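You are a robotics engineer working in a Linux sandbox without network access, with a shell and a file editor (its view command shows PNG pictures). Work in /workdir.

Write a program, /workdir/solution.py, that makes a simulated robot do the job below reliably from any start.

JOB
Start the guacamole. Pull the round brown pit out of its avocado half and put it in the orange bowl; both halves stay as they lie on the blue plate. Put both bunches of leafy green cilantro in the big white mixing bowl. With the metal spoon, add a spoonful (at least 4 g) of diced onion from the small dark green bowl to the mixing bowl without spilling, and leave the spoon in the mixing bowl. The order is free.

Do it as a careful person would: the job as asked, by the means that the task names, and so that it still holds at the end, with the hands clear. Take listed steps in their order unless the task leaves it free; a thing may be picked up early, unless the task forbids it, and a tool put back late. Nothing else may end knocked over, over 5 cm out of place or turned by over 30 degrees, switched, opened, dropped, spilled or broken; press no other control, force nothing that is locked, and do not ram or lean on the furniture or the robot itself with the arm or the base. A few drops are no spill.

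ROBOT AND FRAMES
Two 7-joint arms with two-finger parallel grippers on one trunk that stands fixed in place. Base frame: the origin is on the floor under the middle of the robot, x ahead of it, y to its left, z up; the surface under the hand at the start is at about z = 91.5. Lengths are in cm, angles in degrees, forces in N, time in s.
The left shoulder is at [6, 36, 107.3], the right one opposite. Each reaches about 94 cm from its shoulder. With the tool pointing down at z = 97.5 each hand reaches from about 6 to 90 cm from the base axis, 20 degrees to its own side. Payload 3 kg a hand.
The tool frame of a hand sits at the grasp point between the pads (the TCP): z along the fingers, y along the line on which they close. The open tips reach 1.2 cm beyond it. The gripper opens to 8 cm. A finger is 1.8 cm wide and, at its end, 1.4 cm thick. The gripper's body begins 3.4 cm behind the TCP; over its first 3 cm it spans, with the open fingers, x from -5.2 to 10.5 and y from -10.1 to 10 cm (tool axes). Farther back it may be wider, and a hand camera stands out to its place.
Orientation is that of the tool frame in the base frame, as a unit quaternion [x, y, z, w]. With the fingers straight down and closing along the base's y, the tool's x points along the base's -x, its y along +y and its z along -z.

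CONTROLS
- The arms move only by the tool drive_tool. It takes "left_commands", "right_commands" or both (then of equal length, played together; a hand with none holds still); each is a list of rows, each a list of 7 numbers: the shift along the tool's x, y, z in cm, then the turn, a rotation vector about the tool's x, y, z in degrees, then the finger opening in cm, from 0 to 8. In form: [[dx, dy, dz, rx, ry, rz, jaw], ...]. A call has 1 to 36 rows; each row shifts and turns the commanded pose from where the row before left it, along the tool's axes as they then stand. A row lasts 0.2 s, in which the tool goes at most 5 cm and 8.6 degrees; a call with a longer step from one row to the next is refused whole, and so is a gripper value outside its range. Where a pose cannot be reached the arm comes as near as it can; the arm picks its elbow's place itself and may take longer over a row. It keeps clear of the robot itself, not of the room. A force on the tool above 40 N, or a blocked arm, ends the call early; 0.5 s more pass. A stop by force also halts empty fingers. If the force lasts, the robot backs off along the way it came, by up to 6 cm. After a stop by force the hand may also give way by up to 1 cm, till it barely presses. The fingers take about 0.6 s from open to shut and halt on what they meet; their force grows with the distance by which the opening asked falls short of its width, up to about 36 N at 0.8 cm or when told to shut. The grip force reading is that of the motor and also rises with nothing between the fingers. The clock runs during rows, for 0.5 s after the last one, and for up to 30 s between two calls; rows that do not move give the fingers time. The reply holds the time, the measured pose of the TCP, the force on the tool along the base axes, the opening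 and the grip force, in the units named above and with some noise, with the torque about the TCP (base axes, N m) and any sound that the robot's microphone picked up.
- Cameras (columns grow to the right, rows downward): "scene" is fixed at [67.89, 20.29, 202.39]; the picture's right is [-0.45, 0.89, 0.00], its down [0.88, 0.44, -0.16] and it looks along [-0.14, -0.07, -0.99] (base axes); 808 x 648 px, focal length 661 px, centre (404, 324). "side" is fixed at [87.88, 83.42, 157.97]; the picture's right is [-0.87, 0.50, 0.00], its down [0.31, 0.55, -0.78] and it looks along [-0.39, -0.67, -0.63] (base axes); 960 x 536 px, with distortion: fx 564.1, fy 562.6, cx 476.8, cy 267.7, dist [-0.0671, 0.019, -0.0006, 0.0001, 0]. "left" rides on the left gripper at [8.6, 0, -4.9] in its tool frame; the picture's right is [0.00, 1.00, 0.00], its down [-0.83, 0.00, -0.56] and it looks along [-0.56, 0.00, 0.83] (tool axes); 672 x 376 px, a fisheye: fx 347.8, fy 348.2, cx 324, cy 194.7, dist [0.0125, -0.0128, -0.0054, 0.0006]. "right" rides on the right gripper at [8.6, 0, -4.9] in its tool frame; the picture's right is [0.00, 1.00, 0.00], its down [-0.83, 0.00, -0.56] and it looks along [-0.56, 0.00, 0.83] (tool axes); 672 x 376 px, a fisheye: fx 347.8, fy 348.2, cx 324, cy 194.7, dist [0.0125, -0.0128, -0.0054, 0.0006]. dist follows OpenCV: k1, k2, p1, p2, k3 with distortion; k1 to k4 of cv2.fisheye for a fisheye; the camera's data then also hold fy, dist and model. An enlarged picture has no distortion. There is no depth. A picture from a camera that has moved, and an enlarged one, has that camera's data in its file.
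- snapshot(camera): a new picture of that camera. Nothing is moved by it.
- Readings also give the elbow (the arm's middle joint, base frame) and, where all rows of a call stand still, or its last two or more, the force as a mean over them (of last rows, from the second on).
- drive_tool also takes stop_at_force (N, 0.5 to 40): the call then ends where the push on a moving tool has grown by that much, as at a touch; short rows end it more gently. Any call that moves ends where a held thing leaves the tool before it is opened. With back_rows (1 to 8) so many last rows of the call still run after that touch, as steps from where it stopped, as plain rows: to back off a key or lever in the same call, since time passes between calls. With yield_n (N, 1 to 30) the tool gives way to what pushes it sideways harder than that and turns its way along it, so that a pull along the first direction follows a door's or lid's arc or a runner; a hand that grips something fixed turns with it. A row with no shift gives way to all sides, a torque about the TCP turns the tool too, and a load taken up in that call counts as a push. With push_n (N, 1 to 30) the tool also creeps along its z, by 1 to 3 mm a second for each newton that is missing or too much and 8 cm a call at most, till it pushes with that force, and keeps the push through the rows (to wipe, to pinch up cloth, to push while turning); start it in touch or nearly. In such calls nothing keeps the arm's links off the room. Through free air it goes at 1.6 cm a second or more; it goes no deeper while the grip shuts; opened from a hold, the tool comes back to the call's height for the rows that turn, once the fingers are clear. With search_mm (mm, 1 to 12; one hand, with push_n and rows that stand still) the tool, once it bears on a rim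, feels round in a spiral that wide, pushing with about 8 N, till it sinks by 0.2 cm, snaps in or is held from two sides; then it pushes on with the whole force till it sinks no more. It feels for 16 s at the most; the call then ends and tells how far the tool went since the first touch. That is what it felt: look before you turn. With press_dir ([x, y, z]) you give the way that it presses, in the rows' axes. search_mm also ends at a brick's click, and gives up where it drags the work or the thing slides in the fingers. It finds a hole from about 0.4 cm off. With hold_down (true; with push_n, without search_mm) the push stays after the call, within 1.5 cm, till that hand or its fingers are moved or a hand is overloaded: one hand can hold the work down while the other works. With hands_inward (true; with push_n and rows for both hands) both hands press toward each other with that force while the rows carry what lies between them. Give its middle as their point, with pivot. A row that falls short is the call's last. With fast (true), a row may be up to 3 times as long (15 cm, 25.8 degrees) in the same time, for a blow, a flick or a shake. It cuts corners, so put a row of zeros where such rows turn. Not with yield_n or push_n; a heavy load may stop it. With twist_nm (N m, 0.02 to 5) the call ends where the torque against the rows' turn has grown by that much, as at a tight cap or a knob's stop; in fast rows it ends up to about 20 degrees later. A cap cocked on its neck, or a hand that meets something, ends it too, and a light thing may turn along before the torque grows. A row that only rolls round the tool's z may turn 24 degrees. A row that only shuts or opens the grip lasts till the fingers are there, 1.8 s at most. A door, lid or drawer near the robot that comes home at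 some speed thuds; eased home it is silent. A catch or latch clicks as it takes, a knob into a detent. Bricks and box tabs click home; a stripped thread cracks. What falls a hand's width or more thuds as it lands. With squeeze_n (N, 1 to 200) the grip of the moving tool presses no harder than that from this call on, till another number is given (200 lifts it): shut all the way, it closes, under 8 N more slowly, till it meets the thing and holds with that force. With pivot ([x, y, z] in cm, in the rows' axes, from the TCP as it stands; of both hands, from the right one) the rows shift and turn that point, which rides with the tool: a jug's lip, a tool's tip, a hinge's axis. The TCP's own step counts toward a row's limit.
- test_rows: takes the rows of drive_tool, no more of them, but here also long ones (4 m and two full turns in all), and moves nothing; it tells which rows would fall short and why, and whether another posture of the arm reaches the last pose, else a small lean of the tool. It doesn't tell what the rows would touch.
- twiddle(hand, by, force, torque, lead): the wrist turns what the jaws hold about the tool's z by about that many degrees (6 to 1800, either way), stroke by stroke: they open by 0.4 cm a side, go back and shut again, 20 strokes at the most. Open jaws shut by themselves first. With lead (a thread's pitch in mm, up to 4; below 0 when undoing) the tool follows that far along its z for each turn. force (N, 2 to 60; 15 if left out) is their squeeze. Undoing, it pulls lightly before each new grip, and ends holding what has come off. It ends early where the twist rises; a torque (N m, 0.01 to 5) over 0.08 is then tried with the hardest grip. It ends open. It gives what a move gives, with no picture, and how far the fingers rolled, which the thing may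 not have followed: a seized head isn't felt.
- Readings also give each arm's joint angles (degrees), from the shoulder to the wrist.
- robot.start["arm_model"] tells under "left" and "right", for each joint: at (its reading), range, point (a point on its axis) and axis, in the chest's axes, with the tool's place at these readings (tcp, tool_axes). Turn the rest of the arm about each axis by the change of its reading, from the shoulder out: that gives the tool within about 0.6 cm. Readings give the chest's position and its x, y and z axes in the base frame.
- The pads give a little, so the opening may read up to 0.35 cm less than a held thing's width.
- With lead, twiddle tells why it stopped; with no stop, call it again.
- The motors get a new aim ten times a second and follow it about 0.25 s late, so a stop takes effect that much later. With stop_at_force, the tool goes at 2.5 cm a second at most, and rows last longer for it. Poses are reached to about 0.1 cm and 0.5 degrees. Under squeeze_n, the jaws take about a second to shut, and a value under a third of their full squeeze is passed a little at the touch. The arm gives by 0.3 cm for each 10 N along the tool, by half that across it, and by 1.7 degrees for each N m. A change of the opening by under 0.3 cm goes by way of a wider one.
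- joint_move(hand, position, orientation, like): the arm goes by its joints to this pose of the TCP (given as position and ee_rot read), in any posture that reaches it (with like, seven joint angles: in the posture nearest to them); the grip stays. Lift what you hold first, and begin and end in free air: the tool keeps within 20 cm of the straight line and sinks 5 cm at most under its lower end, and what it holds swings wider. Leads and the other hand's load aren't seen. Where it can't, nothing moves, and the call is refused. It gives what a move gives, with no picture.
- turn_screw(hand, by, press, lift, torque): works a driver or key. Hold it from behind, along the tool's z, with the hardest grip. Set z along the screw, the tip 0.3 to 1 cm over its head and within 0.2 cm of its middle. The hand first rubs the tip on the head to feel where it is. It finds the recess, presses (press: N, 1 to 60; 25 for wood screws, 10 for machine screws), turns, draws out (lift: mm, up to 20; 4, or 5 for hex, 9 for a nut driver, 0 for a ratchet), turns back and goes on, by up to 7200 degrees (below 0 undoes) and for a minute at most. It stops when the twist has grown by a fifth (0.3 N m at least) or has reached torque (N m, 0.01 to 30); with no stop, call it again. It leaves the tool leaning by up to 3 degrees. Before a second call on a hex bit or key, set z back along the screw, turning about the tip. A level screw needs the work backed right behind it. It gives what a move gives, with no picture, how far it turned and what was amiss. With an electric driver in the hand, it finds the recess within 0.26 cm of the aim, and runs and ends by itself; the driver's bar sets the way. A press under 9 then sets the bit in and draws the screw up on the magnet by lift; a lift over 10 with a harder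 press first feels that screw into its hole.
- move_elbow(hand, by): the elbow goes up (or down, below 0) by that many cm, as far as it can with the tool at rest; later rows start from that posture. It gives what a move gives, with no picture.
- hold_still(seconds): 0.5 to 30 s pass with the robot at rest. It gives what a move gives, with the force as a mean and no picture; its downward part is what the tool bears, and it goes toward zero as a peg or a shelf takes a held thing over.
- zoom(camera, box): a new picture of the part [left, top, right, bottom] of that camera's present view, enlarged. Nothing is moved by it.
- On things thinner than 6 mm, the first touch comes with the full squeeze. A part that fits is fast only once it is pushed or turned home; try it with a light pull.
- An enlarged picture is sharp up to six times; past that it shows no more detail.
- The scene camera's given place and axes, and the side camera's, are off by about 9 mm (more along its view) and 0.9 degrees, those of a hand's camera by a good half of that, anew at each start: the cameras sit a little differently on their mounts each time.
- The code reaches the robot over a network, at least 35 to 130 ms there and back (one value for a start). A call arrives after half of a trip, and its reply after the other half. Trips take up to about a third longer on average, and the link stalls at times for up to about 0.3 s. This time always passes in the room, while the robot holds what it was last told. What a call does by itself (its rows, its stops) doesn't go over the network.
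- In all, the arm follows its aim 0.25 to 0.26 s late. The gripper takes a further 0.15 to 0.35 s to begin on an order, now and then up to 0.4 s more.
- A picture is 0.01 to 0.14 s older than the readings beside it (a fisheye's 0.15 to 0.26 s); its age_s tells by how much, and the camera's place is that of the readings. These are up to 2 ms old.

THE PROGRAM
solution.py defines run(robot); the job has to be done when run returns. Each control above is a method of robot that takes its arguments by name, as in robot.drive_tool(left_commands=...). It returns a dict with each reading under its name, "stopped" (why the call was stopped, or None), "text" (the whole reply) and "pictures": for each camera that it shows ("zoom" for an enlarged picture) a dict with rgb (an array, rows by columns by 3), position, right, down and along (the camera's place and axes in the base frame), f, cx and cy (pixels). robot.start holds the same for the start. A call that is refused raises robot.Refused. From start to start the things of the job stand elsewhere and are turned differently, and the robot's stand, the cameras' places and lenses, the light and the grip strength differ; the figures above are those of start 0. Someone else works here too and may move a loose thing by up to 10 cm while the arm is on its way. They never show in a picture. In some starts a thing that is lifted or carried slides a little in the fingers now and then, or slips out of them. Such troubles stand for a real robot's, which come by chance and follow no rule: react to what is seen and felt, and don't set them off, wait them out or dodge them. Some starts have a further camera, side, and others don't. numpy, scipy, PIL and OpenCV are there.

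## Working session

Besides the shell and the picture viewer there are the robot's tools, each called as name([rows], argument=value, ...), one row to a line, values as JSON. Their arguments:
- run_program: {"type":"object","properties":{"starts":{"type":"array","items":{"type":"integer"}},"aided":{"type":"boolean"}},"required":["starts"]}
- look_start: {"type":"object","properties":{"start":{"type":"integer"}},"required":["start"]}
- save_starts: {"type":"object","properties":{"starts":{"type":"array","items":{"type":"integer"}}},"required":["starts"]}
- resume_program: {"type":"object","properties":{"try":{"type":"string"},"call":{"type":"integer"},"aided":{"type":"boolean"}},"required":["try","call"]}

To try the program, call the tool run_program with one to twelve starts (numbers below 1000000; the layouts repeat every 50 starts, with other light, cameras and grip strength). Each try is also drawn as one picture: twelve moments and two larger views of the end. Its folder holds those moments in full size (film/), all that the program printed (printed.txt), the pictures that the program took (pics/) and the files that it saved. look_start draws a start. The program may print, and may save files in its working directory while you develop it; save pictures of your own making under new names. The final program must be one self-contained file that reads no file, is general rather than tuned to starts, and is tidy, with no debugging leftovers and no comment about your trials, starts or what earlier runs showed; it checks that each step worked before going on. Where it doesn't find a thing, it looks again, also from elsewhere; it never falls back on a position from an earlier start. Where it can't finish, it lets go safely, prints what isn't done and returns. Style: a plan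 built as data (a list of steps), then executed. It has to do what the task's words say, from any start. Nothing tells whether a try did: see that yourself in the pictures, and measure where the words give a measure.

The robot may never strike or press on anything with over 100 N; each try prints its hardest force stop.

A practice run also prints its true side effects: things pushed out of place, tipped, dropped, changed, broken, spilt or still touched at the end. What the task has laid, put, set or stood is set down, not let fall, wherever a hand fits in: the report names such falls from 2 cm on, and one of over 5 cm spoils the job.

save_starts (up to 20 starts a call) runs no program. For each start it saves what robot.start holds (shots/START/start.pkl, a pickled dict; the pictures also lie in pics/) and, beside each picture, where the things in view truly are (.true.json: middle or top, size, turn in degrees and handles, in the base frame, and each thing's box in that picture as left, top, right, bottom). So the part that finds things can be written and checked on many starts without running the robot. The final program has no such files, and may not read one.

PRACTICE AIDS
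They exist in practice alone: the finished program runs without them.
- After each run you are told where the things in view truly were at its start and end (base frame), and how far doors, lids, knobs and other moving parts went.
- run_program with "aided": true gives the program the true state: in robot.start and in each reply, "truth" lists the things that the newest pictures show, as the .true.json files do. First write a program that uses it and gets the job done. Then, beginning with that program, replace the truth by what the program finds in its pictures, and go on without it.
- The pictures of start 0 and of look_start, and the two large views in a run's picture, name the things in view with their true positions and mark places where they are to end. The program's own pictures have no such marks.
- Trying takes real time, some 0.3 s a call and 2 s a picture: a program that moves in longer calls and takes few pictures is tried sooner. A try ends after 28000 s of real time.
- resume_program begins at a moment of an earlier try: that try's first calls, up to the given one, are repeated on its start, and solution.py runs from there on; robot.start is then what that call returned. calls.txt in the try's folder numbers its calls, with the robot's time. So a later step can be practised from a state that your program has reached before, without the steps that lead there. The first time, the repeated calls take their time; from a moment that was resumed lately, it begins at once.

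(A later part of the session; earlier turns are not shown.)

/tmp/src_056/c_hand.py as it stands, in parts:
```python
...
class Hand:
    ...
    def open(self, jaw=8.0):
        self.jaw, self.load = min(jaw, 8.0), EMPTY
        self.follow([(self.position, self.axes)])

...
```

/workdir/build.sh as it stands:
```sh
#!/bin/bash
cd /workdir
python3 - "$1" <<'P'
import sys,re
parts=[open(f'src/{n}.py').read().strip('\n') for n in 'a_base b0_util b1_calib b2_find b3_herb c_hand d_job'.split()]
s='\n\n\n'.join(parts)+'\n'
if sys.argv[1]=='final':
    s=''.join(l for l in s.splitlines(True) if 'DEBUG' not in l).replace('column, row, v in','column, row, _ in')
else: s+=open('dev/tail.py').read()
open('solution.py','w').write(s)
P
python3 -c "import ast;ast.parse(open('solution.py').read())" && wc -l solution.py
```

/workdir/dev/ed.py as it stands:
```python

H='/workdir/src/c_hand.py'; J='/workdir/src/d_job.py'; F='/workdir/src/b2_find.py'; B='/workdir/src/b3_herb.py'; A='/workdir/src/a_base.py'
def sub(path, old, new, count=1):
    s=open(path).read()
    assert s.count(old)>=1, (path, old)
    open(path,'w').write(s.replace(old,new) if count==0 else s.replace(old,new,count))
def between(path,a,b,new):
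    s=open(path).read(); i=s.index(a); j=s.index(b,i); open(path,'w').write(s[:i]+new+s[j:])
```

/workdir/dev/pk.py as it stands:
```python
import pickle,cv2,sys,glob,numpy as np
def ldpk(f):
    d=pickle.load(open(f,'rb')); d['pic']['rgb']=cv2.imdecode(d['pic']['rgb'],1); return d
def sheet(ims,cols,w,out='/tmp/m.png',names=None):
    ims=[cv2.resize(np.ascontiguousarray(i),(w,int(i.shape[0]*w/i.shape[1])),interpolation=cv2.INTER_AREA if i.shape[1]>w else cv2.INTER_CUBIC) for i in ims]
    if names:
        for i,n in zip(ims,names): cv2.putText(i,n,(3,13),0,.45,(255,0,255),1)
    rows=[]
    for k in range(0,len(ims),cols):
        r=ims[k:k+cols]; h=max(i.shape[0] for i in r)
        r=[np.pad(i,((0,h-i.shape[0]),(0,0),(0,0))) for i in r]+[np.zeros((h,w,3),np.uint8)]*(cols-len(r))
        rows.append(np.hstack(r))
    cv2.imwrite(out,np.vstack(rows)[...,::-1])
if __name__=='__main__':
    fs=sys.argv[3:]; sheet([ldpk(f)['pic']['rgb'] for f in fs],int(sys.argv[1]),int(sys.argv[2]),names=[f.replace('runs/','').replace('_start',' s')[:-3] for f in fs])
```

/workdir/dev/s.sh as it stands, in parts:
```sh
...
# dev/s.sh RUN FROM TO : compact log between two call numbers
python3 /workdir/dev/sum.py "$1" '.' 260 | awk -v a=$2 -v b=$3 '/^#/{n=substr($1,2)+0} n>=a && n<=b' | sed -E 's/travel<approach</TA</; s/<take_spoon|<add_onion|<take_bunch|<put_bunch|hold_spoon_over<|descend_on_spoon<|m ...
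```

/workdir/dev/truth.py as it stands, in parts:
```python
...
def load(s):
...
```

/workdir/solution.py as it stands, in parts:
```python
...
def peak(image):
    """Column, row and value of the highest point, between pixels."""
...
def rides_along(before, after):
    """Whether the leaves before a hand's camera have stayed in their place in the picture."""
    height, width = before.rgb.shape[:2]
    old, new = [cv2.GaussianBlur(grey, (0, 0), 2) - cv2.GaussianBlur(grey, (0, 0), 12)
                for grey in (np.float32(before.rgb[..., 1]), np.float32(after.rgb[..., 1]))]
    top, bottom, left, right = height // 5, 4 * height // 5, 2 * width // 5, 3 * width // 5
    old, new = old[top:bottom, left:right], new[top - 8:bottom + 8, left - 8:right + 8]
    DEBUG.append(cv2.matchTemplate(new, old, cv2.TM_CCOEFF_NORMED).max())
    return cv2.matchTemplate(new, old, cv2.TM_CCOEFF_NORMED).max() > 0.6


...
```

run_program(starts=[229,230,231,232,233,234,235,236,237,238,239,240])

```text
start 229: the program ran to its end; ended at 467 s after 207 calls; force stops 0; side effects: none; picture: runs/056_start229/film.png
truly, at the start (base frame, cm): avocado pit middle [77.0, 30.2, 95.3], turned 180.0 degrees; serving bowl middle [49.6, 28.5, 94.3], turned -141.0 degrees; cilantro bunch middle [69.8, -31.5, 96.7], turned -180.0 degrees; mixing bowl middle [77.0, 9.5, 96.3], turned -180.0 degrees; cilantro bunch middle [69.1, -37.1, 97.3], turned 180.0 degrees; spoon middle [44.9, 4.3, 92.4], turned -71.0 degrees; onion prep bowl middle [59.0, 9.8, 94.0], turned 1.0 degrees; lime half middle [65.4, -42.8, 94.8], turned -140.0 degrees; lime half middle [71.8, -43.4, 94.8], turned -180.0 degrees; salt shaker middle [80.6, -41.2, 98.0], turned -95.0 degrees; cutting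 board middle [72.4, -29.0, 92.5], turned -179.0 degrees; pepper shaker middle [83.6, -35.3, 98.0], turned -95.0 degrees; red onion middle [82.5, -24.7, 96.8], turned -160.0 degrees; honey bottle middle [97.0, -32.2, 98.1], turned 55.0 degrees
truly, at the end (base frame, cm): avocado pit middle [49.7, 28.7, 94.1], turned -180.0 degrees; serving bowl middle [49.6, 28.5, 94.3], turned -141.0 degrees; cilantro bunch middle [73.4, 12.5, 99.9], turned -161.0 degrees; mixing bowl middle [77.0, 9.5, 96.3], turned 180.0 degrees; cilantro bunch middle [76.0, 5.6, 100.3], turned -170.0 degrees; spoon middle [74.2, 7.0, 97.5], turned 30.0 degrees; onion prep bowl middle [59.0, 9.8, 94.0], turned 1.0 degrees; lime half middle [65.4, -42.8, 94.8], turned -140.0 degrees; avocado middle [55.0, 70.0, 94.7], turned 180.0 degrees
truly, parts that move: dishwasher power button slides from 0 (shut) to 2 (open) mm: -0 at the start, -0 to -0 on the way, -0 at the end; dishwasher start button slides from 0 (shut) to 2 (open) mm: -0 at the start, -0 to -0 on the way, -0 at the end; cutlery drawer slides from 0 (shut) to 360 (open) mm: 0 at the start, 0 to 0 on the way, 0 at the end; kettle switch turns from 0 (shut) to 14 (open) degrees: 0 at the start, 0 to 0 on the way, 0 at the end; kettle lid turns from 0 (shut) to 82 (open) degrees: -0 at the start, -0 to -0 on the way, -0 at the end
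Every step is done and checked.

start 230: the program ran to its end; ended at 474 s after 216 calls; force stops 0; side effects: none; picture: runs/056_start230/film.png
truly, at the start (base frame, cm): avocado pit middle [77.0, 35.2, 95.3], turned 180.0 degrees; serving bowl middle [52.6, 37.1, 94.3], turned 148.0 degrees; cilantro bunch middle [69.8, -26.5, 96.7], turned -180.0 degrees; mixing bowl middle [77.0, 14.5, 96.3], turned -180.0 degrees; cilantro bunch middle [69.1, -32.1, 97.3], turned 180.0 degrees; spoon middle [48.8, 15.4, 92.4], turned 85.0 degrees; onion prep bowl middle [59.5, 12.0, 94.0], turned -180.0 degrees; pitted avocado flesh middle [75.9, 43.0, 93.6], turned 12.0 degrees; avocado skin middle [75.9, 43.0, 93.5], turned 12.0 degrees; unpitted avocado flesh middle [75.8, 35.0, 93.6], turned -172.0 degrees; avocado skin middle [75.8, 35.0, 93.5], turned -172.0 degrees; blue plate middle [76.0, 39.0, 92.5], turned 180.0 degrees; avocado middle [55.0, 75.0, 94.7], turned 180.0 degrees
truly, at the end (base frame, cm): avocado pit middle [52.7, 37.1, 94.1], turned 180.0 degrees; serving bowl middle [52.6, 37.1, 94.3], turned 148.0 degrees; cilantro bunch middle [71.0, 17.3, 97.7], turned -146.0 degrees; mixing bowl middle [77.0, 14.5, 96.3], turned -180.0 degrees; cilantro bunch middle [77.9, 11.2, 100.2], turned -152.0 degrees; spoon middle [74.4, 12.6, 97.4], turned 39.0 degrees; onion prep bowl middle [59.5, 12.0, 94.0], turned 180.0 degrees; lime half middle [65.4, -37.8, 94.8], turned -140.0 degrees
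truly, parts that move: kettle switch turns from 0 (shut) to 14 (open) degrees: 0 at the start, 0 to 0 on the way, 0 at the end; cutlery drawer slides from 0 (shut) to 360 (open) mm: 0 at the start, 0 to 0 on the way, 0 at the end; dishwasher power button slides from 0 (shut) to 2 (open) mm: -0 at the start, -0 to -0 on the way, -0 at the end; kettle lid turns from 0 (shut) to 82 (open) degrees: -0 at the start, -0 to -0 on the way, -0 at the end; dishwasher start button slides from 0 (shut) to 2 (open) mm: -0 at the start, -0 to -0 on the way, -0 at the end
Trouble with a spoonful of onion and the spoon in the mixing bowl: the fingers shut to 0.0 cm on the spoon.
Every step is done and checked.

start 231: the program ran to its end; ended at 398 s after 199 calls; force stops 0; side effects: none; picture: runs/056_start231/film.png
truly, at the start (base frame, cm): avocado pit middle [77.0, 35.2, 95.3], turned 180.0 degrees; serving bowl middle [53.7, 45.1, 94.3], turned 154.0 degrees; cilantro bunch middle [69.8, -26.5, 96.7], turned 180.0 degrees; mixing bowl middle [77.0, 14.5, 96.3], turned 180.0 degrees; cilantro bunch middle [69.1, -32.1, 97.3], turned 180.0 degrees; spoon middle [46.9, 14.6, 92.4], turned 87.0 degrees; onion prep bowl middle [57.8, 12.9, 94.0], turned 108.0 degrees; cutting board middle [72.3, -24.0, 92.5], turned -179.0 degrees; lime half middle [65.4, -37.8, 94.8], turned -140.0 degrees; unpitted avocado flesh middle [75.8, 35.0, 93.6], turned -172.0 degrees; red onion middle [82.5, -19.7, 96.8], turned -160.0 degrees; avocado skin middle [75.8, 35.0, 93.5], turned -172.0 degrees
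truly, at the end (base frame, cm): avocado pit middle [53.9, 44.9, 94.1], turned 180.0 degrees; serving bowl middle [53.7, 45.1, 94.3], turned 154.0 degrees; cilantro bunch middle [71.8, 16.5, 97.4], turned -143.0 degrees; mixing bowl middle [77.0, 14.5, 96.3], turned 180.0 degrees; cilantro bunch middle [77.7, 11.1, 100.4], turned -159.0 degrees; spoon middle [74.6, 12.3, 97.4], turned 35.0 degrees; onion prep bowl middle [57.8, 12.9, 94.0], turned 108.0 degrees; lime half middle [65.4, -37.8, 94.8], turned -140.0 degrees
truly, parts that move: dishwasher start button slides from 0 (shut) to 2 (open) mm: -0 at the start, -0 to -0 on the way, -0 at the end; dishwasher power button slides from 0 (shut) to 2 (open) mm: -0 at the start, -0 to -0 on the way, -0 at the end; cutlery drawer slides from 0 (shut) to 360 (open) mm: 0 at the start, 0 to 0 on the way, 0 at the end; kettle switch turns from 0 (shut) to 14 (open) degrees: 0 at the start, 0 to 0 on the way, 0 at the end; kettle lid turns from 0 (shut) to 82 (open) degrees: -0 at the start, -0 to -0 on the way, -0 at the end
Every step is done and checked.

start 232: the program ran to its end; ended at 445 s after 199 calls; force stops 0; side effects: none; picture: runs/056_start232/film.png
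truly, at the start (base frame, cm): avocado pit middle [72.0, 35.2, 95.3], turned 180.0 degrees; serving bowl middle [48.8, 39.6, 94.3], turned 2.0 degrees; cilantro bunch middle [64.8, -26.5, 96.7], turned 180.0 degrees; mixing bowl middle [72.0, 14.5, 96.3], turned 180.0 degrees; cilantro bunch middle [64.1, -32.1, 97.3], turned 180.0 degrees; spoon middle [40.0, 16.6, 92.4], turned 70.0 degrees; onion prep bowl middle [54.5, 12.0, 94.0], turned 180.0 degrees; unpitted avocado flesh middle [70.8, 35.0, 93.6], turned -172.0 degrees; avocado skin middle [70.8, 35.0, 93.5], turned -172.0 degrees; cutting board middle [67.3, -24.0, 92.5], turned -179.0 degrees; red onion middle [77.5, -19.7, 96.8], turned -160.0 degrees; pitted avocado flesh middle [70.9, 43.0, 93.6], turned 12.0 degrees; lime half middle [60.4, -37.8, 94.8], turned -140.0 degrees; avocado skin middle [70.9, 43.0, 93.5], turned 12.0 degrees; blue plate middle [71.0, 39.0, 92.5], turned 180.0 degrees; pepper shaker middle [78.6, -30.3, 98.0], turned -95.0 degrees
truly, at the end (base frame, cm): avocado pit middle [48.6, 39.5, 94.1], turned -180.0 degrees; serving bowl middle [48.8, 39.6, 94.3], turned 2.0 degrees; cilantro bunch middle [67.0, 15.5, 97.3], turned -135.0 degrees; mixing bowl middle [72.0, 14.5, 96.3], turned 180.0 degrees; cilantro bunch middle [73.4, 11.4, 100.7], turned -148.0 degrees; spoon middle [70.3, 11.6, 97.3], turned 36.0 degrees; onion prep bowl middle [54.5, 12.0, 94.0], turned 180.0 degrees; lime half middle [60.4, -37.8, 94.8], turned -140.0 degrees; avocado middle [50.0, 75.0, 94.7], turned 180.0 degrees
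truly, parts that move: dishwasher start button slides from 0 (shut) to 2 (open) mm: -0 at the start, -0 to -0 on the way, -0 at the end; kettle switch turns from 0 (shut) to 14 (open) degrees: 0 at the start, 0 to 0 on the way, 0 at the end; dishwasher power button slides from 0 (shut) to 2 (open) mm: -0 at the start, -0 to -0 on the way, -0 at the end; kettle lid turns from 0 (shut) to 82 (open) degrees: -0 at the start, -0 to -0 on the way, -0 at the end
Trouble with a spoonful of onion and the spoon in the mixing bowl: the fingertips didn't meet the spoon's handle.
Every step is done and checked.

start 233: the program ran to its end; ended at 416 s after 190 calls; force stops 0; side effects: none; picture: runs/056_start233/film.png
truly, at the start (base frame, cm): avocado pit middle [77.0, 35.2, 95.3], turned 180.0 degrees; serving bowl middle [51.2, 38.5, 94.3], turned 97.0 degrees; cilantro bunch middle [69.8, -26.5, 96.7], turned -180.0 degrees; mixing bowl middle [77.0, 14.5, 96.3], turned -180.0 degrees; cilantro bunch middle [69.1, -32.1, 97.3], turned 180.0 degrees; spoon middle [47.1, 13.7, 92.4], turned -88.0 degrees; onion prep bowl middle [58.7, 14.4, 94.0], turned -98.0 degrees; unpitted avocado flesh middle [75.8, 35.0, 93.6], turned -172.0 degrees; avocado skin middle [75.8, 35.0, 93.5], turned -172.0 degrees; pitted avocado flesh middle [75.9, 43.0, 93.6], turned 12.0 degrees; avocado skin middle [75.9, 43.0, 93.5], turned 12.0 degrees; blue plate middle [76.0, 39.0, 92.5], turned 180.0 degrees; cutting board middle [72.4, -24.0, 92.5], turned -179.0 degrees; lime half middle [65.4, -37.8, 94.8], turned -140.0 degrees
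truly, at the end (base frame, cm): avocado pit middle [51.2, 38.1, 94.1], turned 180.0 degrees; serving bowl middle [51.2, 38.5, 94.3], turned 97.0 degrees; cilantro bunch middle [72.0, 15.8, 97.1], turned -135.0 degrees; mixing bowl middle [77.0, 14.5, 96.3], turned -180.0 degrees; cilantro bunch middle [78.7, 12.6, 100.6], turned -134.0 degrees; spoon middle [75.3, 12.2, 97.2], turned 35.0 degrees; onion prep bowl middle [58.7, 14.4, 94.0], turned -98.0 degrees; lime half middle [65.4, -37.8, 94.8], turned -140.0 degrees
truly, parts that move: dishwasher power button slides from 0 (shut) to 2 (open) mm: -0 at the start, -0 to -0 on the way, -0 at the end; dishwasher start button slides from 0 (shut) to 2 (open) mm: -0 at the start, -0 to -0 on the way, -0 at the end; kettle switch turns from 0 (shut) to 14 (open) degrees: 0 at the start, 0 to 0 on the way, 0 at the end; kettle lid turns from 0 (shut) to 82 (open) degrees: -0 at the start, -0 to -0 on the way, -0 at the end
Every step is done and checked.

start 234: the program ran to its end; ended at 387 s after 185 calls; force stops 0; side effects: cilantro bunch was let fall 3 cm into its place; picture: runs/056_start234/film.png
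truly, at the start (base frame, cm): avocado pit middle [77.0, 40.2, 95.3], turned 180.0 degrees; serving bowl middle [51.9, 50.6, 94.3], turned 124.0 degrees; cilantro bunch middle [69.8, -21.5, 96.7], turned -180.0 degrees; mixing bowl middle [77.0, 19.5, 96.3], turned -180.0 degrees; cilantro bunch middle [69.1, -27.1, 97.3], turned 180.0 degrees; spoon middle [45.3, 24.5, 92.4], turned -111.0 degrees; onion prep bowl middle [59.5, 17.0, 94.0], turned -180.0 degrees; cutting board middle [72.4, -19.0, 92.5], turned -179.0 degrees
truly, at the end (base frame, cm): avocado pit middle [51.8, 50.6, 94.1], turned -180.0 degrees; serving bowl middle [51.9, 50.6, 94.3], turned 124.0 degrees; cilantro bunch middle [72.4, 20.0, 97.1], turned -129.0 degrees; mixing bowl middle [77.1, 19.5, 96.3], turned -179.0 degrees; cilantro bunch middle [79.0, 16.6, 100.8], turned -140.0 degrees; spoon middle [76.6, 17.9, 96.5], turned 44.0 degrees; onion prep bowl middle [59.5, 17.0, 94.0], turned 180.0 degrees
truly, parts that move: dishwasher power button slides from 0 (shut) to 2 (open) mm: -0 at the start, -0 to -0 on the way, -0 at the end; dishwasher start button slides from 0 (shut) to 2 (open) mm: -0 at the start, -0 to -0 on the way, -0 at the end; kettle switch turns from 0 (shut) to 14 (open) degrees: 0 at the start, 0 to 0 on the way, 0 at the end; kettle lid turns from 0 (shut) to 82 (open) degrees: -0 at the start, -0 to -0 on the way, -0 at the end
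Every step is done and checked.

start 235: the program ran to its end; ended at 370 s after 175 calls; force stops 0; side effects: cilantro bunch was let fall 2 cm into its place; picture: runs/056_start235/film.png
truly, at the start (base frame, cm): avocado pit middle [77.0, 40.2, 95.3], turned 180.0 degrees; serving bowl middle [52.7, 44.0, 94.3], turned -160.0 degrees; cilantro bunch middle [69.8, -21.5, 96.7], turned -180.0 degrees; mixing bowl middle [77.0, 19.5, 96.3], turned -180.0 degrees; cilantro bunch middle [69.1, -27.1, 97.3], turned 180.0 degrees; spoon middle [46.2, 20.9, 92.4], turned -98.0 degrees; onion prep bowl middle [59.5, 17.0, 94.0], turned -180.0 degrees; cutting board middle [72.4, -19.0, 92.5], turned -179.0 degrees; lime half middle [65.4, -32.8, 94.8], turned -140.0 degrees; red onion middle [82.5, -14.7, 96.8], turned -160.0 degrees; lime half middle [71.8, -33.4, 94.8], turned -180.0 degrees; pepper shaker middle [83.6, -25.3, 98.0], turned -95.0 degrees
truly, at the end (base frame, cm): avocado pit middle [52.7, 43.5, 94.1], turned -180.0 degrees; serving bowl middle [52.7, 44.0, 94.3], turned -160.0 degrees; cilantro bunch middle [71.9, 20.9, 97.3], turned -137.0 degrees; mixing bowl middle [76.9, 19.5, 96.3], turned -179.0 degrees; cilantro bunch middle [76.5, 15.3, 100.3], turned -162.0 degrees; spoon middle [75.3, 17.3, 97.2], turned 38.0 degrees; onion prep bowl middle [59.5, 17.0, 94.0], turned -180.0 degrees
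truly, parts that move: dishwasher power button slides from 0 (shut) to 2 (open) mm: -0 at the start, -0 to -0 on the way, -0 at the end; dishwasher start button slides from 0 (shut) to 2 (open) mm: -0 at the start, -0 to -0 on the way, -0 at the end; kettle switch turns from 0 (shut) to 14 (open) degrees: 0 at the start, 0 to 0 on the way, 0 at the end; kettle lid turns from 0 (shut) to 82 (open) degrees: -0 at the start, -0 to -0 on the way, -0 at the end
Every step is done and checked.

start 236: the program ran to its end; ended at 524 s after 232 calls; force stops 0; side effects: none; picture: runs/056_start236/film.png
truly, at the start (base frame, cm): avocado pit middle [72.0, 30.2, 95.3], turned 180.0 degrees; serving bowl middle [46.2, 32.1, 94.3], turned -70.0 degrees; cilantro bunch middle [64.8, -31.5, 96.7], turned 180.0 degrees; mixing bowl middle [72.0, 9.5, 96.3], turned 180.0 degrees; cilantro bunch middle [64.1, -37.1, 97.3], turned 180.0 degrees; spoon middle [41.9, 10.6, 92.4], turned -114.0 degrees; onion prep bowl middle [54.5, 7.0, 94.0], turned 180.0 degrees; red onion middle [77.5, -24.7, 96.8], turned -160.0 degrees; cutting board middle [67.3, -29.0, 92.5], turned -179.0 degrees; unpitted avocado flesh middle [70.8, 30.0, 93.6], turned -172.0 degrees; pitted avocado flesh middle [70.9, 38.0, 93.6], turned 12.0 degrees; avocado skin middle [70.8, 30.0, 93.5], turned -172.0 degrees; avocado skin middle [70.9, 38.0, 93.5], turned 12.0 degrees; pepper shaker middle [78.6, -35.3, 98.0], turned -95.0 degrees; lime half middle [60.4, -42.8, 94.8], turned -140.0 degrees; blue plate middle [71.0, 34.0, 92.5], turned 180.0 degrees
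truly, at the end (base frame, cm): avocado pit middle [46.3, 32.0, 94.1], turned -180.0 degrees; serving bowl middle [46.2, 32.1, 94.3], turned -70.0 degrees; cilantro bunch middle [65.8, 11.6, 97.6], turned -141.0 degrees; mixing bowl middle [71.9, 9.5, 96.3], turned 180.0 degrees; cilantro bunch middle [72.3, 5.2, 100.2], turned -159.0 degrees; spoon middle [71.0, 8.4, 96.3], turned 43.0 degrees; onion prep bowl middle [54.5, 7.0, 94.0], turned 180.0 degrees; lime half middle [60.4, -42.8, 94.8], turned -140.0 degrees; avocado middle [50.0, 70.0, 94.7], turned 180.0 degrees; lime half middle [67.2, -43.5, 94.8], turned -180.0 degrees
truly, parts that move: kettle lid turns from 0 (shut) to 82 (open) degrees: -0 at the start, -0 to -0 on the way, -0 at the end; dishwasher start button slides from 0 (shut) to 2 (open) mm: -0 at the start, -0 to -0 on the way, -0 at the end; dishwasher power button slides from 0 (shut) to 2 (open) mm: -0 at the start, -0 to -0 on the way, -0 at the end; cutlery drawer slides from 0 (shut) to 360 (open) mm: 0 at the start, 0 to 0 on the way, 0 at the end; kettle switch turns from 0 (shut) to 14 (open) degrees: 0 at the start, 0 to 0 on the way, 0 at the end
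Trouble with a spoonful of onion and the spoon in the mixing bowl: the fingertips didn't meet the spoon's handle.
Every step is done and checked.

start 237: the program ran to its end; ended at 412 s after 196 calls; force stops 0; side effects: none; picture: runs/056_start237/film.png
truly, at the start (base frame, cm): avocado pit middle [77.0, 35.2, 95.3], turned 180.0 degrees; serving bowl middle [52.9, 33.0, 94.3], turned 160.0 degrees; cilantro bunch middle [69.8, -26.5, 96.7], turned 180.0 degrees; mixing bowl middle [77.0, 14.5, 96.3], turned 180.0 degrees; cilantro bunch middle [69.1, -32.1, 97.3], turned 180.0 degrees; spoon middle [48.1, 12.8, 92.4], turned 89.0 degrees; onion prep bowl middle [59.5, 12.0, 94.0], turned 180.0 degrees; cutting board middle [72.3, -24.0, 92.5], turned -179.0 degrees; lime half middle [65.4, -37.8, 94.8], turned -140.0 degrees; red onion middle [82.5, -19.7, 96.8], turned -160.0 degrees; unpitted avocado flesh middle [75.8, 35.0, 93.6], turned -172.0 degrees; avocado skin middle [75.8, 35.0, 93.5], turned -172.0 degrees; lime half middle [71.8, -38.4, 94.8], turned 180.0 degrees; pitted avocado flesh middle [75.9, 43.0, 93.6], turned 12.0 degrees; pepper shaker middle [83.6, -30.3, 98.0], turned -95.0 degrees; avocado skin middle [75.9, 43.0, 93.5], turned 12.0 degrees
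truly, at the end (base frame, cm): avocado pit middle [52.9, 32.8, 94.1], turned -180.0 degrees; serving bowl middle [52.9, 33.0, 94.3], turned 160.0 degrees; cilantro bunch middle [72.1, 16.7, 97.3], turned -147.0 degrees; mixing bowl middle [77.0, 14.5, 96.3], turned 180.0 degrees; cilantro bunch middle [77.4, 10.5, 100.1], turned -161.0 degrees; spoon middle [74.9, 12.2, 97.3], turned 32.0 degrees; onion prep bowl middle [59.5, 12.0, 94.0], turned 180.0 degrees; lime half middle [65.4, -37.8, 94.8], turned -140.0 degrees
truly, parts that move: dishwasher power button slides from 0 (shut) to 2 (open) mm: -0 at the start, -0 to -0 on the way, -0 at the end; dishwasher start button slides from 0 (shut) to 2 (open) mm: -0 at the start, -0 to -0 on the way, -0 at the end; kettle switch turns from 0 (shut) to 14 (open) degrees: 0 at the start, 0 to 0 on the way, 0 at the end; kettle lid turns from 0 (shut) to 82 (open) degrees: -0 at the start, -0 to -0 on the way, -0 at the end
Every step is done and checked.

start 238: the program ran to its end; ended at 386 s after 180 calls; force stops 0; side effects: none; picture: runs/056_start238/film.png
truly, at the start (base frame, cm): avocado pit middle [77.0, 35.2, 95.3], turned 180.0 degrees; serving bowl middle [51.9, 43.8, 94.3], turned 95.0 degrees; cilantro bunch middle [69.8, -26.5, 96.7], turned -180.0 degrees; mixing bowl middle [77.0, 14.5, 96.3], turned -180.0 degrees; cilantro bunch middle [69.1, -32.1, 97.3], turned 180.0 degrees; spoon middle [45.6, 8.1, 92.4], turned 111.0 degrees; onion prep bowl middle [58.3, 11.5, 94.0], turned -80.0 degrees; unpitted avocado flesh middle [75.8, 35.0, 93.6], turned -172.0 degrees; pitted avocado flesh middle [75.9, 43.0, 93.6], turned 12.0 degrees; avocado skin middle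 [75.9, 43.0, 93.5], turned 12.0 degrees; avocado skin middle [75.8, 35.0, 93.5], turned -172.0 degrees; blue plate middle [76.0, 39.0, 92.5], turned 180.0 degrees
truly, at the end (base frame, cm): avocado pit middle [51.9, 43.4, 94.1], turned -180.0 degrees; serving bowl middle [51.9, 43.8, 94.3], turned 95.0 degrees; cilantro bunch middle [71.6, 16.8, 97.4], turned -145.0 degrees; mixing bowl middle [77.0, 14.5, 96.3], turned 180.0 degrees; cilantro bunch middle [77.2, 10.9, 100.1], turned -158.0 degrees; spoon middle [76.0, 13.4, 96.5], turned 36.0 degrees; onion prep bowl middle [58.3, 11.5, 94.0], turned -80.0 degrees; lime half middle [65.4, -37.8, 94.8], turned -140.0 degrees
truly, parts that move: dishwasher power button slides from 0 (shut) to 2 (open) mm: -0 at the start, -0 to -0 on the way, -0 at the end; dishwasher start button slides from 0 (shut) to 2 (open) mm: -0 at the start, -0 to -0 on the way, -0 at the end; cutlery drawer slides from 0 (shut) to 360 (open) mm: 0 at the start, 0 to 0 on the way, 0 at the end; kettle switch turns from 0 (shut) to 14 (open) degrees: 0 at the start, 0 to 0 on the way, 0 at the end; kettle lid turns from 0 (shut) to 82 (open) degrees: -0 at the start, -0 to -0 on the way, -0 at the end
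Every step is done and checked.

start 239: the program ran to its end; ended at 463 s after 209 calls; force stops 0; side effects: none; picture: runs/056_start239/film.png
truly, at the start (base frame, cm): avocado pit middle [77.0, 30.2, 95.3], turned 180.0 degrees; serving bowl middle [53.1, 36.6, 94.3], turned 157.0 degrees; cilantro bunch middle [69.8, -31.5, 96.7], turned 180.0 degrees; mixing bowl middle [77.0, 9.5, 96.3], turned 180.0 degrees; cilantro bunch middle [69.1, -37.1, 97.3], turned 180.0 degrees; spoon middle [47.6, 13.4, 92.4], turned 94.0 degrees; onion prep bowl middle [59.5, 7.0, 94.0], turned 180.0 degrees; unpitted avocado flesh middle [75.8, 30.0, 93.6], turned -172.0 degrees; avocado skin middle [75.8, 30.0, 93.5], turned -172.0 degrees; pitted avocado flesh middle [75.9, 38.0, 93.6], turned 12.0 degrees; avocado skin middle [75.9, 38.0, 93.5], turned 12.0 degrees; blue plate middle [76.0, 34.0, 92.5], turned 180.0 degrees; cutting board middle [72.3, -29.0, 92.5], turned -179.0 degrees; red onion middle [82.5, -24.7, 96.8], turned -160.0 degrees; lime half middle [65.4, -42.8, 94.8], turned -140.0 degrees
truly, at the end (base frame, cm): avocado pit middle [53.1, 36.3, 94.1], turned -180.0 degrees; serving bowl middle [53.1, 36.6, 94.3], turned 157.0 degrees; cilantro bunch middle [71.8, 12.3, 97.5], turned -152.0 degrees; mixing bowl middle [77.0, 9.5, 96.3], turned 180.0 degrees; cilantro bunch middle [76.9, 5.8, 100.8], turned -175.0 degrees; spoon middle [74.7, 7.5, 97.3], turned 30.0 degrees; onion prep bowl middle [59.5, 7.0, 94.0], turned 180.0 degrees; avocado middle [55.0, 70.0, 94.7], turned 180.0 degrees; lime half middle [65.4, -42.8, 94.8], turned -140.0 degrees
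truly, parts that move: dishwasher power button slides from 0 (shut) to 2 (open) mm: -0 at the start, -0 to -0 on the way, -0 at the end; kettle switch turns from 0 (shut) to 14 (open) degrees: 0 at the start, 0 to 0 on the way, 0 at the end; kettle lid turns from 0 (shut) to 82 (open) degrees: -0 at the start, -0 to -0 on the way, -0 at the end; dishwasher start button slides from 0 (shut) to 2 (open) mm: -0 at the start, -0 to -0 on the way, -0 at the end
Trouble with a spoonful of onion and the spoon in the mixing bowl: the left hand stopped in row 3 (left hand): the held thing left the tool; the commanded pose is now the measured one.
Every step is done and checked.

start 240: the program ran to its end; ended at 356 s after 161 calls; force stops 0; side effects: none; picture: runs/056_start240/film.png
truly, at the start (base frame, cm): avocado pit middle [77.0, 35.2, 95.3], turned 180.0 degrees; serving bowl middle [48.4, 41.7, 94.3], turned -88.0 degrees; cilantro bunch middle [69.8, -26.5, 96.7], turned 180.0 degrees; mixing bowl middle [77.0, 14.5, 96.3], turned 180.0 degrees; cilantro bunch middle [69.1, -32.1, 97.3], turned 180.0 degrees; spoon middle [43.7, 22.0, 92.4], turned -93.0 degrees; onion prep bowl middle [59.5, 12.0, 94.0], turned 180.0 degrees; cutting board middle [72.3, -24.0, 92.5], turned -179.0 degrees; red onion middle [82.5, -19.7, 96.8], turned -160.0 degrees; lime half middle [65.4, -37.8, 94.8], turned -140.0 degrees
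truly, at the end (base frame, cm): avocado pit middle [48.5, 41.6, 94.1], turned -179.0 degrees; serving bowl middle [48.4, 41.7, 94.3], turned -88.0 degrees; cilantro bunch middle [71.9, 16.1, 97.2], turned -139.0 degrees; mixing bowl middle [77.0, 14.5, 96.3], turned 180.0 degrees; cilantro bunch middle [77.3, 14.3, 100.6], turned -142.0 degrees; spoon middle [76.7, 12.4, 96.5], turned 36.0 degrees; onion prep bowl middle [59.5, 12.0, 94.0], turned 180.0 degrees; lime half middle [65.4, -37.8, 94.8], turned -140.0 degrees
truly, parts that move: dishwasher power button slides from 0 (shut) to 2 (open) mm: -0 at the start, -0 to -0 on the way, -0 at the end; dishwasher start button slides from 0 (shut) to 2 (open) mm: -0 at the start, -0 to -0 on the way, -0 at the end; kettle switch turns from 0 (shut) to 14 (open) degrees: 0 at the start, 0 to 0 on the way, 0 at the end; kettle lid turns from 0 (shut) to 82 (open) degrees: -0 at the start, -0 to -0 on the way, -0 at the end
Every step is done and checked.
```

```bash
cd /workdir && for r in runs/056_* runs/054_*; do echo -n "${r:5}: remedies $(grep -cE '^#[0-9]+ [0-9.]+ move<release_bunch' $r/log.txt) looks $(grep -c 'put_bunch-release' $r/log.txt); "; done; echo; for r in 056_start234 056_start235; do echo $r; grep -E 'put_bunch|release_bunch' runs/$r/log.txt | sed -E 's/\[ *-?[0-9]+ +-?[0-9]+ +-?[0-9]+ +-?[0-9]+ +-?[0-9]+ +-?[0-9]+ +-?[0-9]+\]//; s/stopped in row.*/TOUCH/; s/<put_bunch//; s/<release_bunch//; s/^(#[0-9]+) [0-9.]+/\1/; s/ +/ /g' | grep -vE 'travel|approach|v[0-9]+ ' | cut -c1-100; done
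```

```text
056_start229: remedies 2 looks 8; 056_start230: remedies 2 looks 8; 056_start231: remedies 8 looks 14; 056_start232: remedies 2 looks 8; 056_start233: remedies 4 looks 11; 056_start234: remedies 8 looks 13; 056_start235: remedies 6 looks 13; 056_start236: remedies 6 looks 13; 056_start237: remedies 8 looks 13; 056_start238: remedies 2 looks 8; 056_start239: remedies 2 looks 8; 056_start240: remedies 2 looks 8; 054_start106: remedies 2 looks 8; 054_start120: remedies 2 looks 8; 054_start208: remedies 8 looks 15; 054_start211: remedies 2 looks 8; 054_start219: remedies 2 looks 8; 054_start221: remedies 2 looks 8; 
056_start234
#118 move<lower [ 73.39 20.83 102.23] w 4.83 F [0.6, 0.0, 0.4] TOUCH
#119 move<lower [ 73.35 20.83 102.26] w 4.78 F [0.4, -0.7, 1.9] TOUCH
#120 move [ 73.46 20.82 102.25] w 4.78 F [1.7, 1.1, 2.3] 
#121 open [ 73.42 20.82 102.14] w 7.99 F [0.1, 0.0, 0.2] 
#123 move<bunch_comes_along [ 73.1 20.46 103.25] w 7.99 F [0.6, 0.6, 0.0] 
#125 move<bunch_comes_along [ 72.65 20.25 104.31] w 7.99 F [0.7, 0.2, -0.1] 
#127 move<bunch_comes_along [ 72.25 19.89 105.24] w 7.99 F [0.2, 0.7, 0.2] 
#129 move [ 73.37 20.86 102.17] w 7.99 F [-0.4, -0.1, -0.4] 
#130 move [ 74.02 19.94 102.13] w 7.99 F [-0.1, -0.4, 0.4] TOUCH
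#132 move<bunch_comes_along [ 73.67 19.57 103.21] w 7.99 F [-0.5, 0.2, 0.5] 
#134 move<bunch_comes_along [ 73.29 19.31 104.19] w 7.99 F [-0.3, -0.4, -0.6] 
#136 move [ 73.39 20.81 102.18] w 7.99 F [0.0, 0.3, -1.0] 
#137 move [ 72.55 21.96 102.23] w 7.99 F [-0.3, -1.0, 0.0] 
#139 move<bunch_comes_along [ 72.09 21.69 103.22] w 7.99 F [-0.2, -0.4, -0.5] 
#141 move [ 73.38 20.86 102.23] w 7.99 F [0.3, 2.2, 0.0] 
#142 move [ 73.38 20.85 102.24] w 7.99 F [0.7, 0.5, -0.6] 
#143 move [ 70.87 18.78 109.04] w 7.99 F [0.7, 0.3, -0.1] 
#164 move<lower [ 77.03 16.06 105.01] w 4.61 F [0.2, -0.1, 0.7] TOUCH
#165 move<ease_stems_off_rim [ 77.02 16.07 105.34] w 4.6 F [-0.1, -0.1, -1.0] 
#166 move<ease_stems_off_rim [ 78. 16.86 105.32] w 4.54 F [1.3, 0.0, -0.5] 
#167 move<lower<ease_stems_off_rim [ 77.93 16.84 104.58] w 4.61 F [-0.2, 0.5, 1.4] TOUCH
#168 move<ease_stems_off_rim [ 77.94 16.84 104.91] w 4.61 F [-0.6, 1.4, -0.3] 
#169 move<ease_stems_off_rim [ 78.95 17.52 104.95] w 4.53 F [-0.3, 0.5, -0.3] 
#170 move<lower<ease_stems_off_rim [ 78.91 17.5 104.47] w 4.5 F [-1.9, -0.3, -0.7] TOUCH
#171 move<lower [ 78.9 17.59 104.48] w 4.52 F [-1.0, -0.9, 1.1] TOUCH
#172 move [ 78.88 17.59 104.44] w 4.52 F [-0.3, 0.0, 2.0] 
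#173 open [ 78.95 17.66 104.34] w 7.98 F [-0.1, -0.4, -0.4] 
#175 move<bunch_comes_along [ 78.55 17.27 105.4 ] w 7.98 F [0.9, -0.4, 0.7] 
#177 move<bunch_comes_along [ 78.2 16.9 106.47] w 7.98 F [-0.5, 0.1, 0.9] 
#179 move<bunch_comes_along [ 77.78 16.61 107.5 ] w 7.98 F [0.0, -0.5, 0.2] 
#181 move [ 76.25 15.5 111.16] w 7.98 F [0.1, 0.9, 0.3] 
056_start235
#117 move<lower [ 73.22 20.76 102.35] w 4.85 F [-1.3, 0.2, 1.1] TOUCH
#118 move<lower [ 73.21 20.74 102.34] w 4.84 F [0.8, 0.0, 1.3] TOUCH
#119 move [ 73.21 20.74 102.33] w 4.84 F [0.9, 1.1, 0.8] 
#120 move [ 73.22 20.71 102.3 ] w 4.84 F [3.4, 1.2, 3.7] 
#121 open [ 73.16 20.68 102.38] w 8.02 F [1.7, 0.0, 2.9] 
#123 move<bunch_comes_along [ 72.73 20.51 103.11] w 8.02 F [1.0, -0.4, 0.2] 
#125 move<bunch_comes_along [ 72.36 20.13 104.13] w 8.02 F [0.6, -0.9, 0.8] 
#127 move [ 72.84 20.59 102.87] w 8.02 F [-0.7, 1.1, -1.2] TOUCH
#128 move [ 73.24 20.19 102.89] w 8.02 F [0.2, 0.3, 1.7] TOUCH
#130 move<bunch_comes_along [ 72.73 19.91 103.79] w 8.02 F [-0.1, 0.3, 0.2] 
#132 move [ 72.89 20.39 102.94] w 8.02 F [-0.9, 0.6, 0.2] TOUCH
#133 move [ 72.43 21.88 102.24] w 8.01 F [1.2, -0.2, 0.8] 
#135 move<bunch_comes_along [ 72. 21.63 103.36] w 8.02 F [0.6, -0.3, -0.2] 
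#137 move<bunch_comes_along [ 71.62 21.31 104.29] w 8.02 F [0.9, -1.2, -0.5] 
#139 move<bunch_comes_along [ 71.22 20.98 105.28] w 8.02 F [-0.1, 0.5, 0.0] 
#141 move [ 70.68 18.66 109.03] w 8.02 F [0.2, -0.5, -0.8] 
#160 move<lower [ 76.46 16.35 102.92] w 4.65 F [0.7, 0.3, 0.7] TOUCH
#161 move<lower [ 76.5 16.36 102.83] w 4.66 F [-0.2, 0.5, 0.7] TOUCH
#162 move [ 76.51 16.36 102.83] w 4.65 F [-0.1, 0.2, 2.0] 
#163 open [ 76.54 16.32 102.75] w 8.01 F [0.9, -0.3, -0.7] 
#165 move<bunch_comes_along [ 76.21 16.07 103.67] w 8.01 F [0.1, 0.6, 0.1] 
#167 move<bunch_comes_along [ 75.89 15.65 104.83] w 8.01 F [-0.2, 0.4, -0.6] 
#169 move<bunch_comes_along [ 75.49 15.37 105.92] w 8.01 F [0.7, -0.3, 0.6] 
#171 move [ 74. 14.26 109.62] w 8.01 F [0.9, 0.0, 0.2] 
```

```bash
cd /workdir && cat > /tmp/ride.py <<'E'
import sys,glob,pickle,re,numpy as np,cv2
sys.path.insert(0,'/workdir/dev')
from pk import sheet
def fine(rgb): g=np.float32(rgb[...,1]); return cv2.GaussianBlur(g,(0,0),2)-cv2.GaussianBlur(g,(0,0),12)
ims=[];names=[];rest=[]
for run in sorted(glob.glob('runs/05[1-6]_*')):
    P=[]
    for f in sorted(glob.glob(run+'/v*release*.pk')):
        d=pickle.load(open(f,'rb')); P.append((f.split('/')[-1][:3],cv2.imdecode(d['pic']['rgb'],1),np.array(d['read']['right_position'])))
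    for (na,a,pa),(nb,b,pb) in zip(P,P[1:]):
        if not (0.7<pb[2]-pa[2]<1.4 and int(nb[1:])==int(na[1:])+1): continue
        h,w=a.shape[:2]; t,bo,l,r=h//5,4*h//5,2*w//5,3*w//5
        m=cv2.matchTemplate(fine(b)[t-24:bo+24,l-24:r+24],fine(a)[t:bo,l:r],cv2.TM_CCOEFF_NORMED)
        y,x=np.unravel_index(m.argmax(),m.shape)
        m8=m[16:33,16:33].max(); m3=m[21:28,21:28].max()
        if m8>0.6:
            print(run[5:],na,'best %.2f at'%m.max(),(int(x-24),int(y-24)),'±8 %.2f ±3 %.2f'%(m8,m3)); ims+=[b]; names+=[run[9:]+' '+nb]
        else: rest.append((m8,m3))
print(len(rest),np.round(np.max(rest,0),2))
sheet(ims,6,260,names=names)
E
python3 /tmp/ride.py
```

```text
051_start212 v01 best 0.77 at (-1, -3) ±8 0.77 ±3 0.77
054_start208 v41 best 0.67 at (0, -13) ±8 0.63 ±3 0.50
054_start208 v45 best 0.63 at (0, -11) ±8 0.61 ±3 0.48
054_start208 v49 best 0.76 at (0, -14) ±8 0.64 ±3 0.43
056_start231 v36 best 0.76 at (0, -13) ±8 0.68 ±3 0.48
056_start231 v38 best 0.63 at (-6, -11) ±8 0.61 ±3 0.44
056_start231 v42 best 0.71 at (-1, -12) ±8 0.66 ±3 0.50
056_start233 v34 best 0.66 at (1, -12) ±8 0.62 ±3 0.52
056_start234 v32 best 0.67 at (-1, -9) ±8 0.67 ±3 0.53
056_start234 v35 best 0.64 at (-1, -9) ±8 0.63 ±3 0.55
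056_start234 v37 best 0.70 at (0, -13) ±8 0.60 ±3 0.42
056_start235 v30 best 0.67 at (0, -15) ±8 0.61 ±3 0.47
056_start235 v32 best 0.68 at (1, -12) ±8 0.64 ±3 0.48
056_start236 v40 best 0.65 at (1, -13) ±8 0.60 ±3 0.47
056_start236 v42 best 0.63 at (-2, -11) ±8 0.61 ±3 0.53
056_start237 v34 best 0.75 at (0, -14) ±8 0.66 ±3 0.49
056_start237 v37 best 0.73 at (1, -11) ±8 0.70 ±3 0.56
056_start237 v40 best 0.67 at (2, -12) ±8 0.63 ±3 0.50
123 [0.6  0.47]
```

View /tmp/m.png

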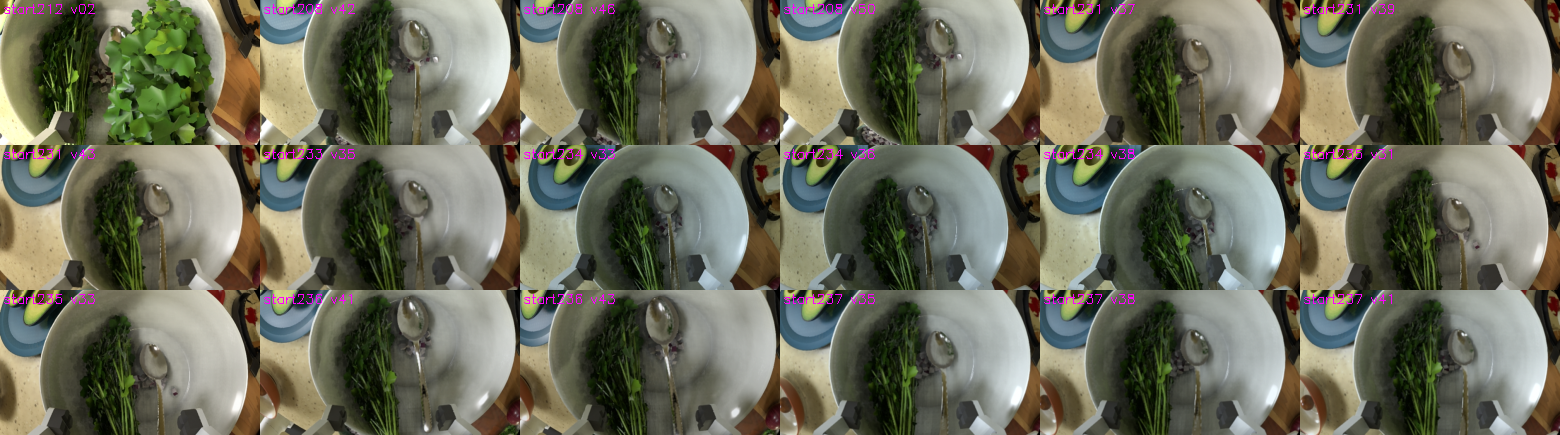

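```bash
cd /workdir && python3 - <<'E'
exec(open('dev/ed.py').read())
sub(B,'''    old, new = old[top:bottom, left:right], new[top - 8:bottom + 8, left - 8:right + 8]
    return cv2.matchTemplate(new, old, cv2.TM_CCOEFF_NORMED).max() > 0.6
''','''    old, new = old[top:bottom, left:right], new[top - 20:bottom + 20, left - 8:right + 8]
    _, row, likeness = peak(cv2.matchTemplate(new, old, cv2.TM_CCOEFF_NORMED))
    return likeness > 0.6 and abs(row - 20) < 6
''')
E
./build.sh final && cat > /tmp/ride2.py <<'E'
import sys,glob,pickle,numpy as np,cv2,types
sys.path.insert(0,'/workdir'); import solution as S
n=0
for run in sorted(glob.glob('runs/05[1-6]_*')):
    P=[]
    for f in sorted(glob.glob(run+'/v*release*.pk')):
        d=pickle.load(open(f,'rb')); P.append((f.split('/')[-1][:3],types.SimpleNamespace(rgb=cv2.imdecode(d['pic']['rgb'],1)),np.array(d['read']['right_position'])))
    for (na,a,pa),(nb,b,pb) in zip(P,P[1:]):
        if 0.7<pb[2]-pa[2]<1.4 and int(nb[1:])==int(na[1:])+1:
            n+=1
            if S.rides_along(a,b): print('rides',run,na)
print(n,'pairs')
E
python3 /tmp/ride2.py; awk 'length>100' solution.py | wc -l; grep -nE 'DEBUG|open\(["'"'"']|pickle|truth' solution.py; python3 -m pyflakes solution.py 2>&1 | head; diff /tmp/final_048.py solution.py | grep -c '^[<>]'; md5sum solution.py; cp solution.py /tmp/final_057.py; cp -r src /tmp/src_057
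```

```text
1469 solution.py
rides runs/051_start212 v01
rides runs/054_start208 v41
rides runs/054_start208 v45
rides runs/054_start208 v49
rides runs/056_start231 v36
rides runs/056_start231 v38
rides runs/056_start231 v42
rides runs/056_start233 v34
rides runs/056_start234 v32
rides runs/056_start234 v35
rides runs/056_start234 v37
rides runs/056_start235 v30
rides runs/056_start235 v32
rides runs/056_start236 v40
rides runs/056_start236 v42
rides runs/056_start237 v34
rides runs/056_start237 v37
rides runs/056_start237 v40
141 pairs
0
python3.13: No module named pyflakes
53
0f3410a4d70916a4d71b14e054d5e7d5  solution.py
Traceback (most recent call last):
  File "<stdin>", line 2, in <module>
  File "<string>", line 5, in sub
AssertionError: ('/workdir/src/b3_herb.py', '    old, new = old[top:bottom, left:right], new[top - 8:bottom + 8, left - 8:right + 8]\n    return cv2.matchTemplate(new, old, cv2.TM_CCOEFF_NORMED).max() > 0.6\n')
```

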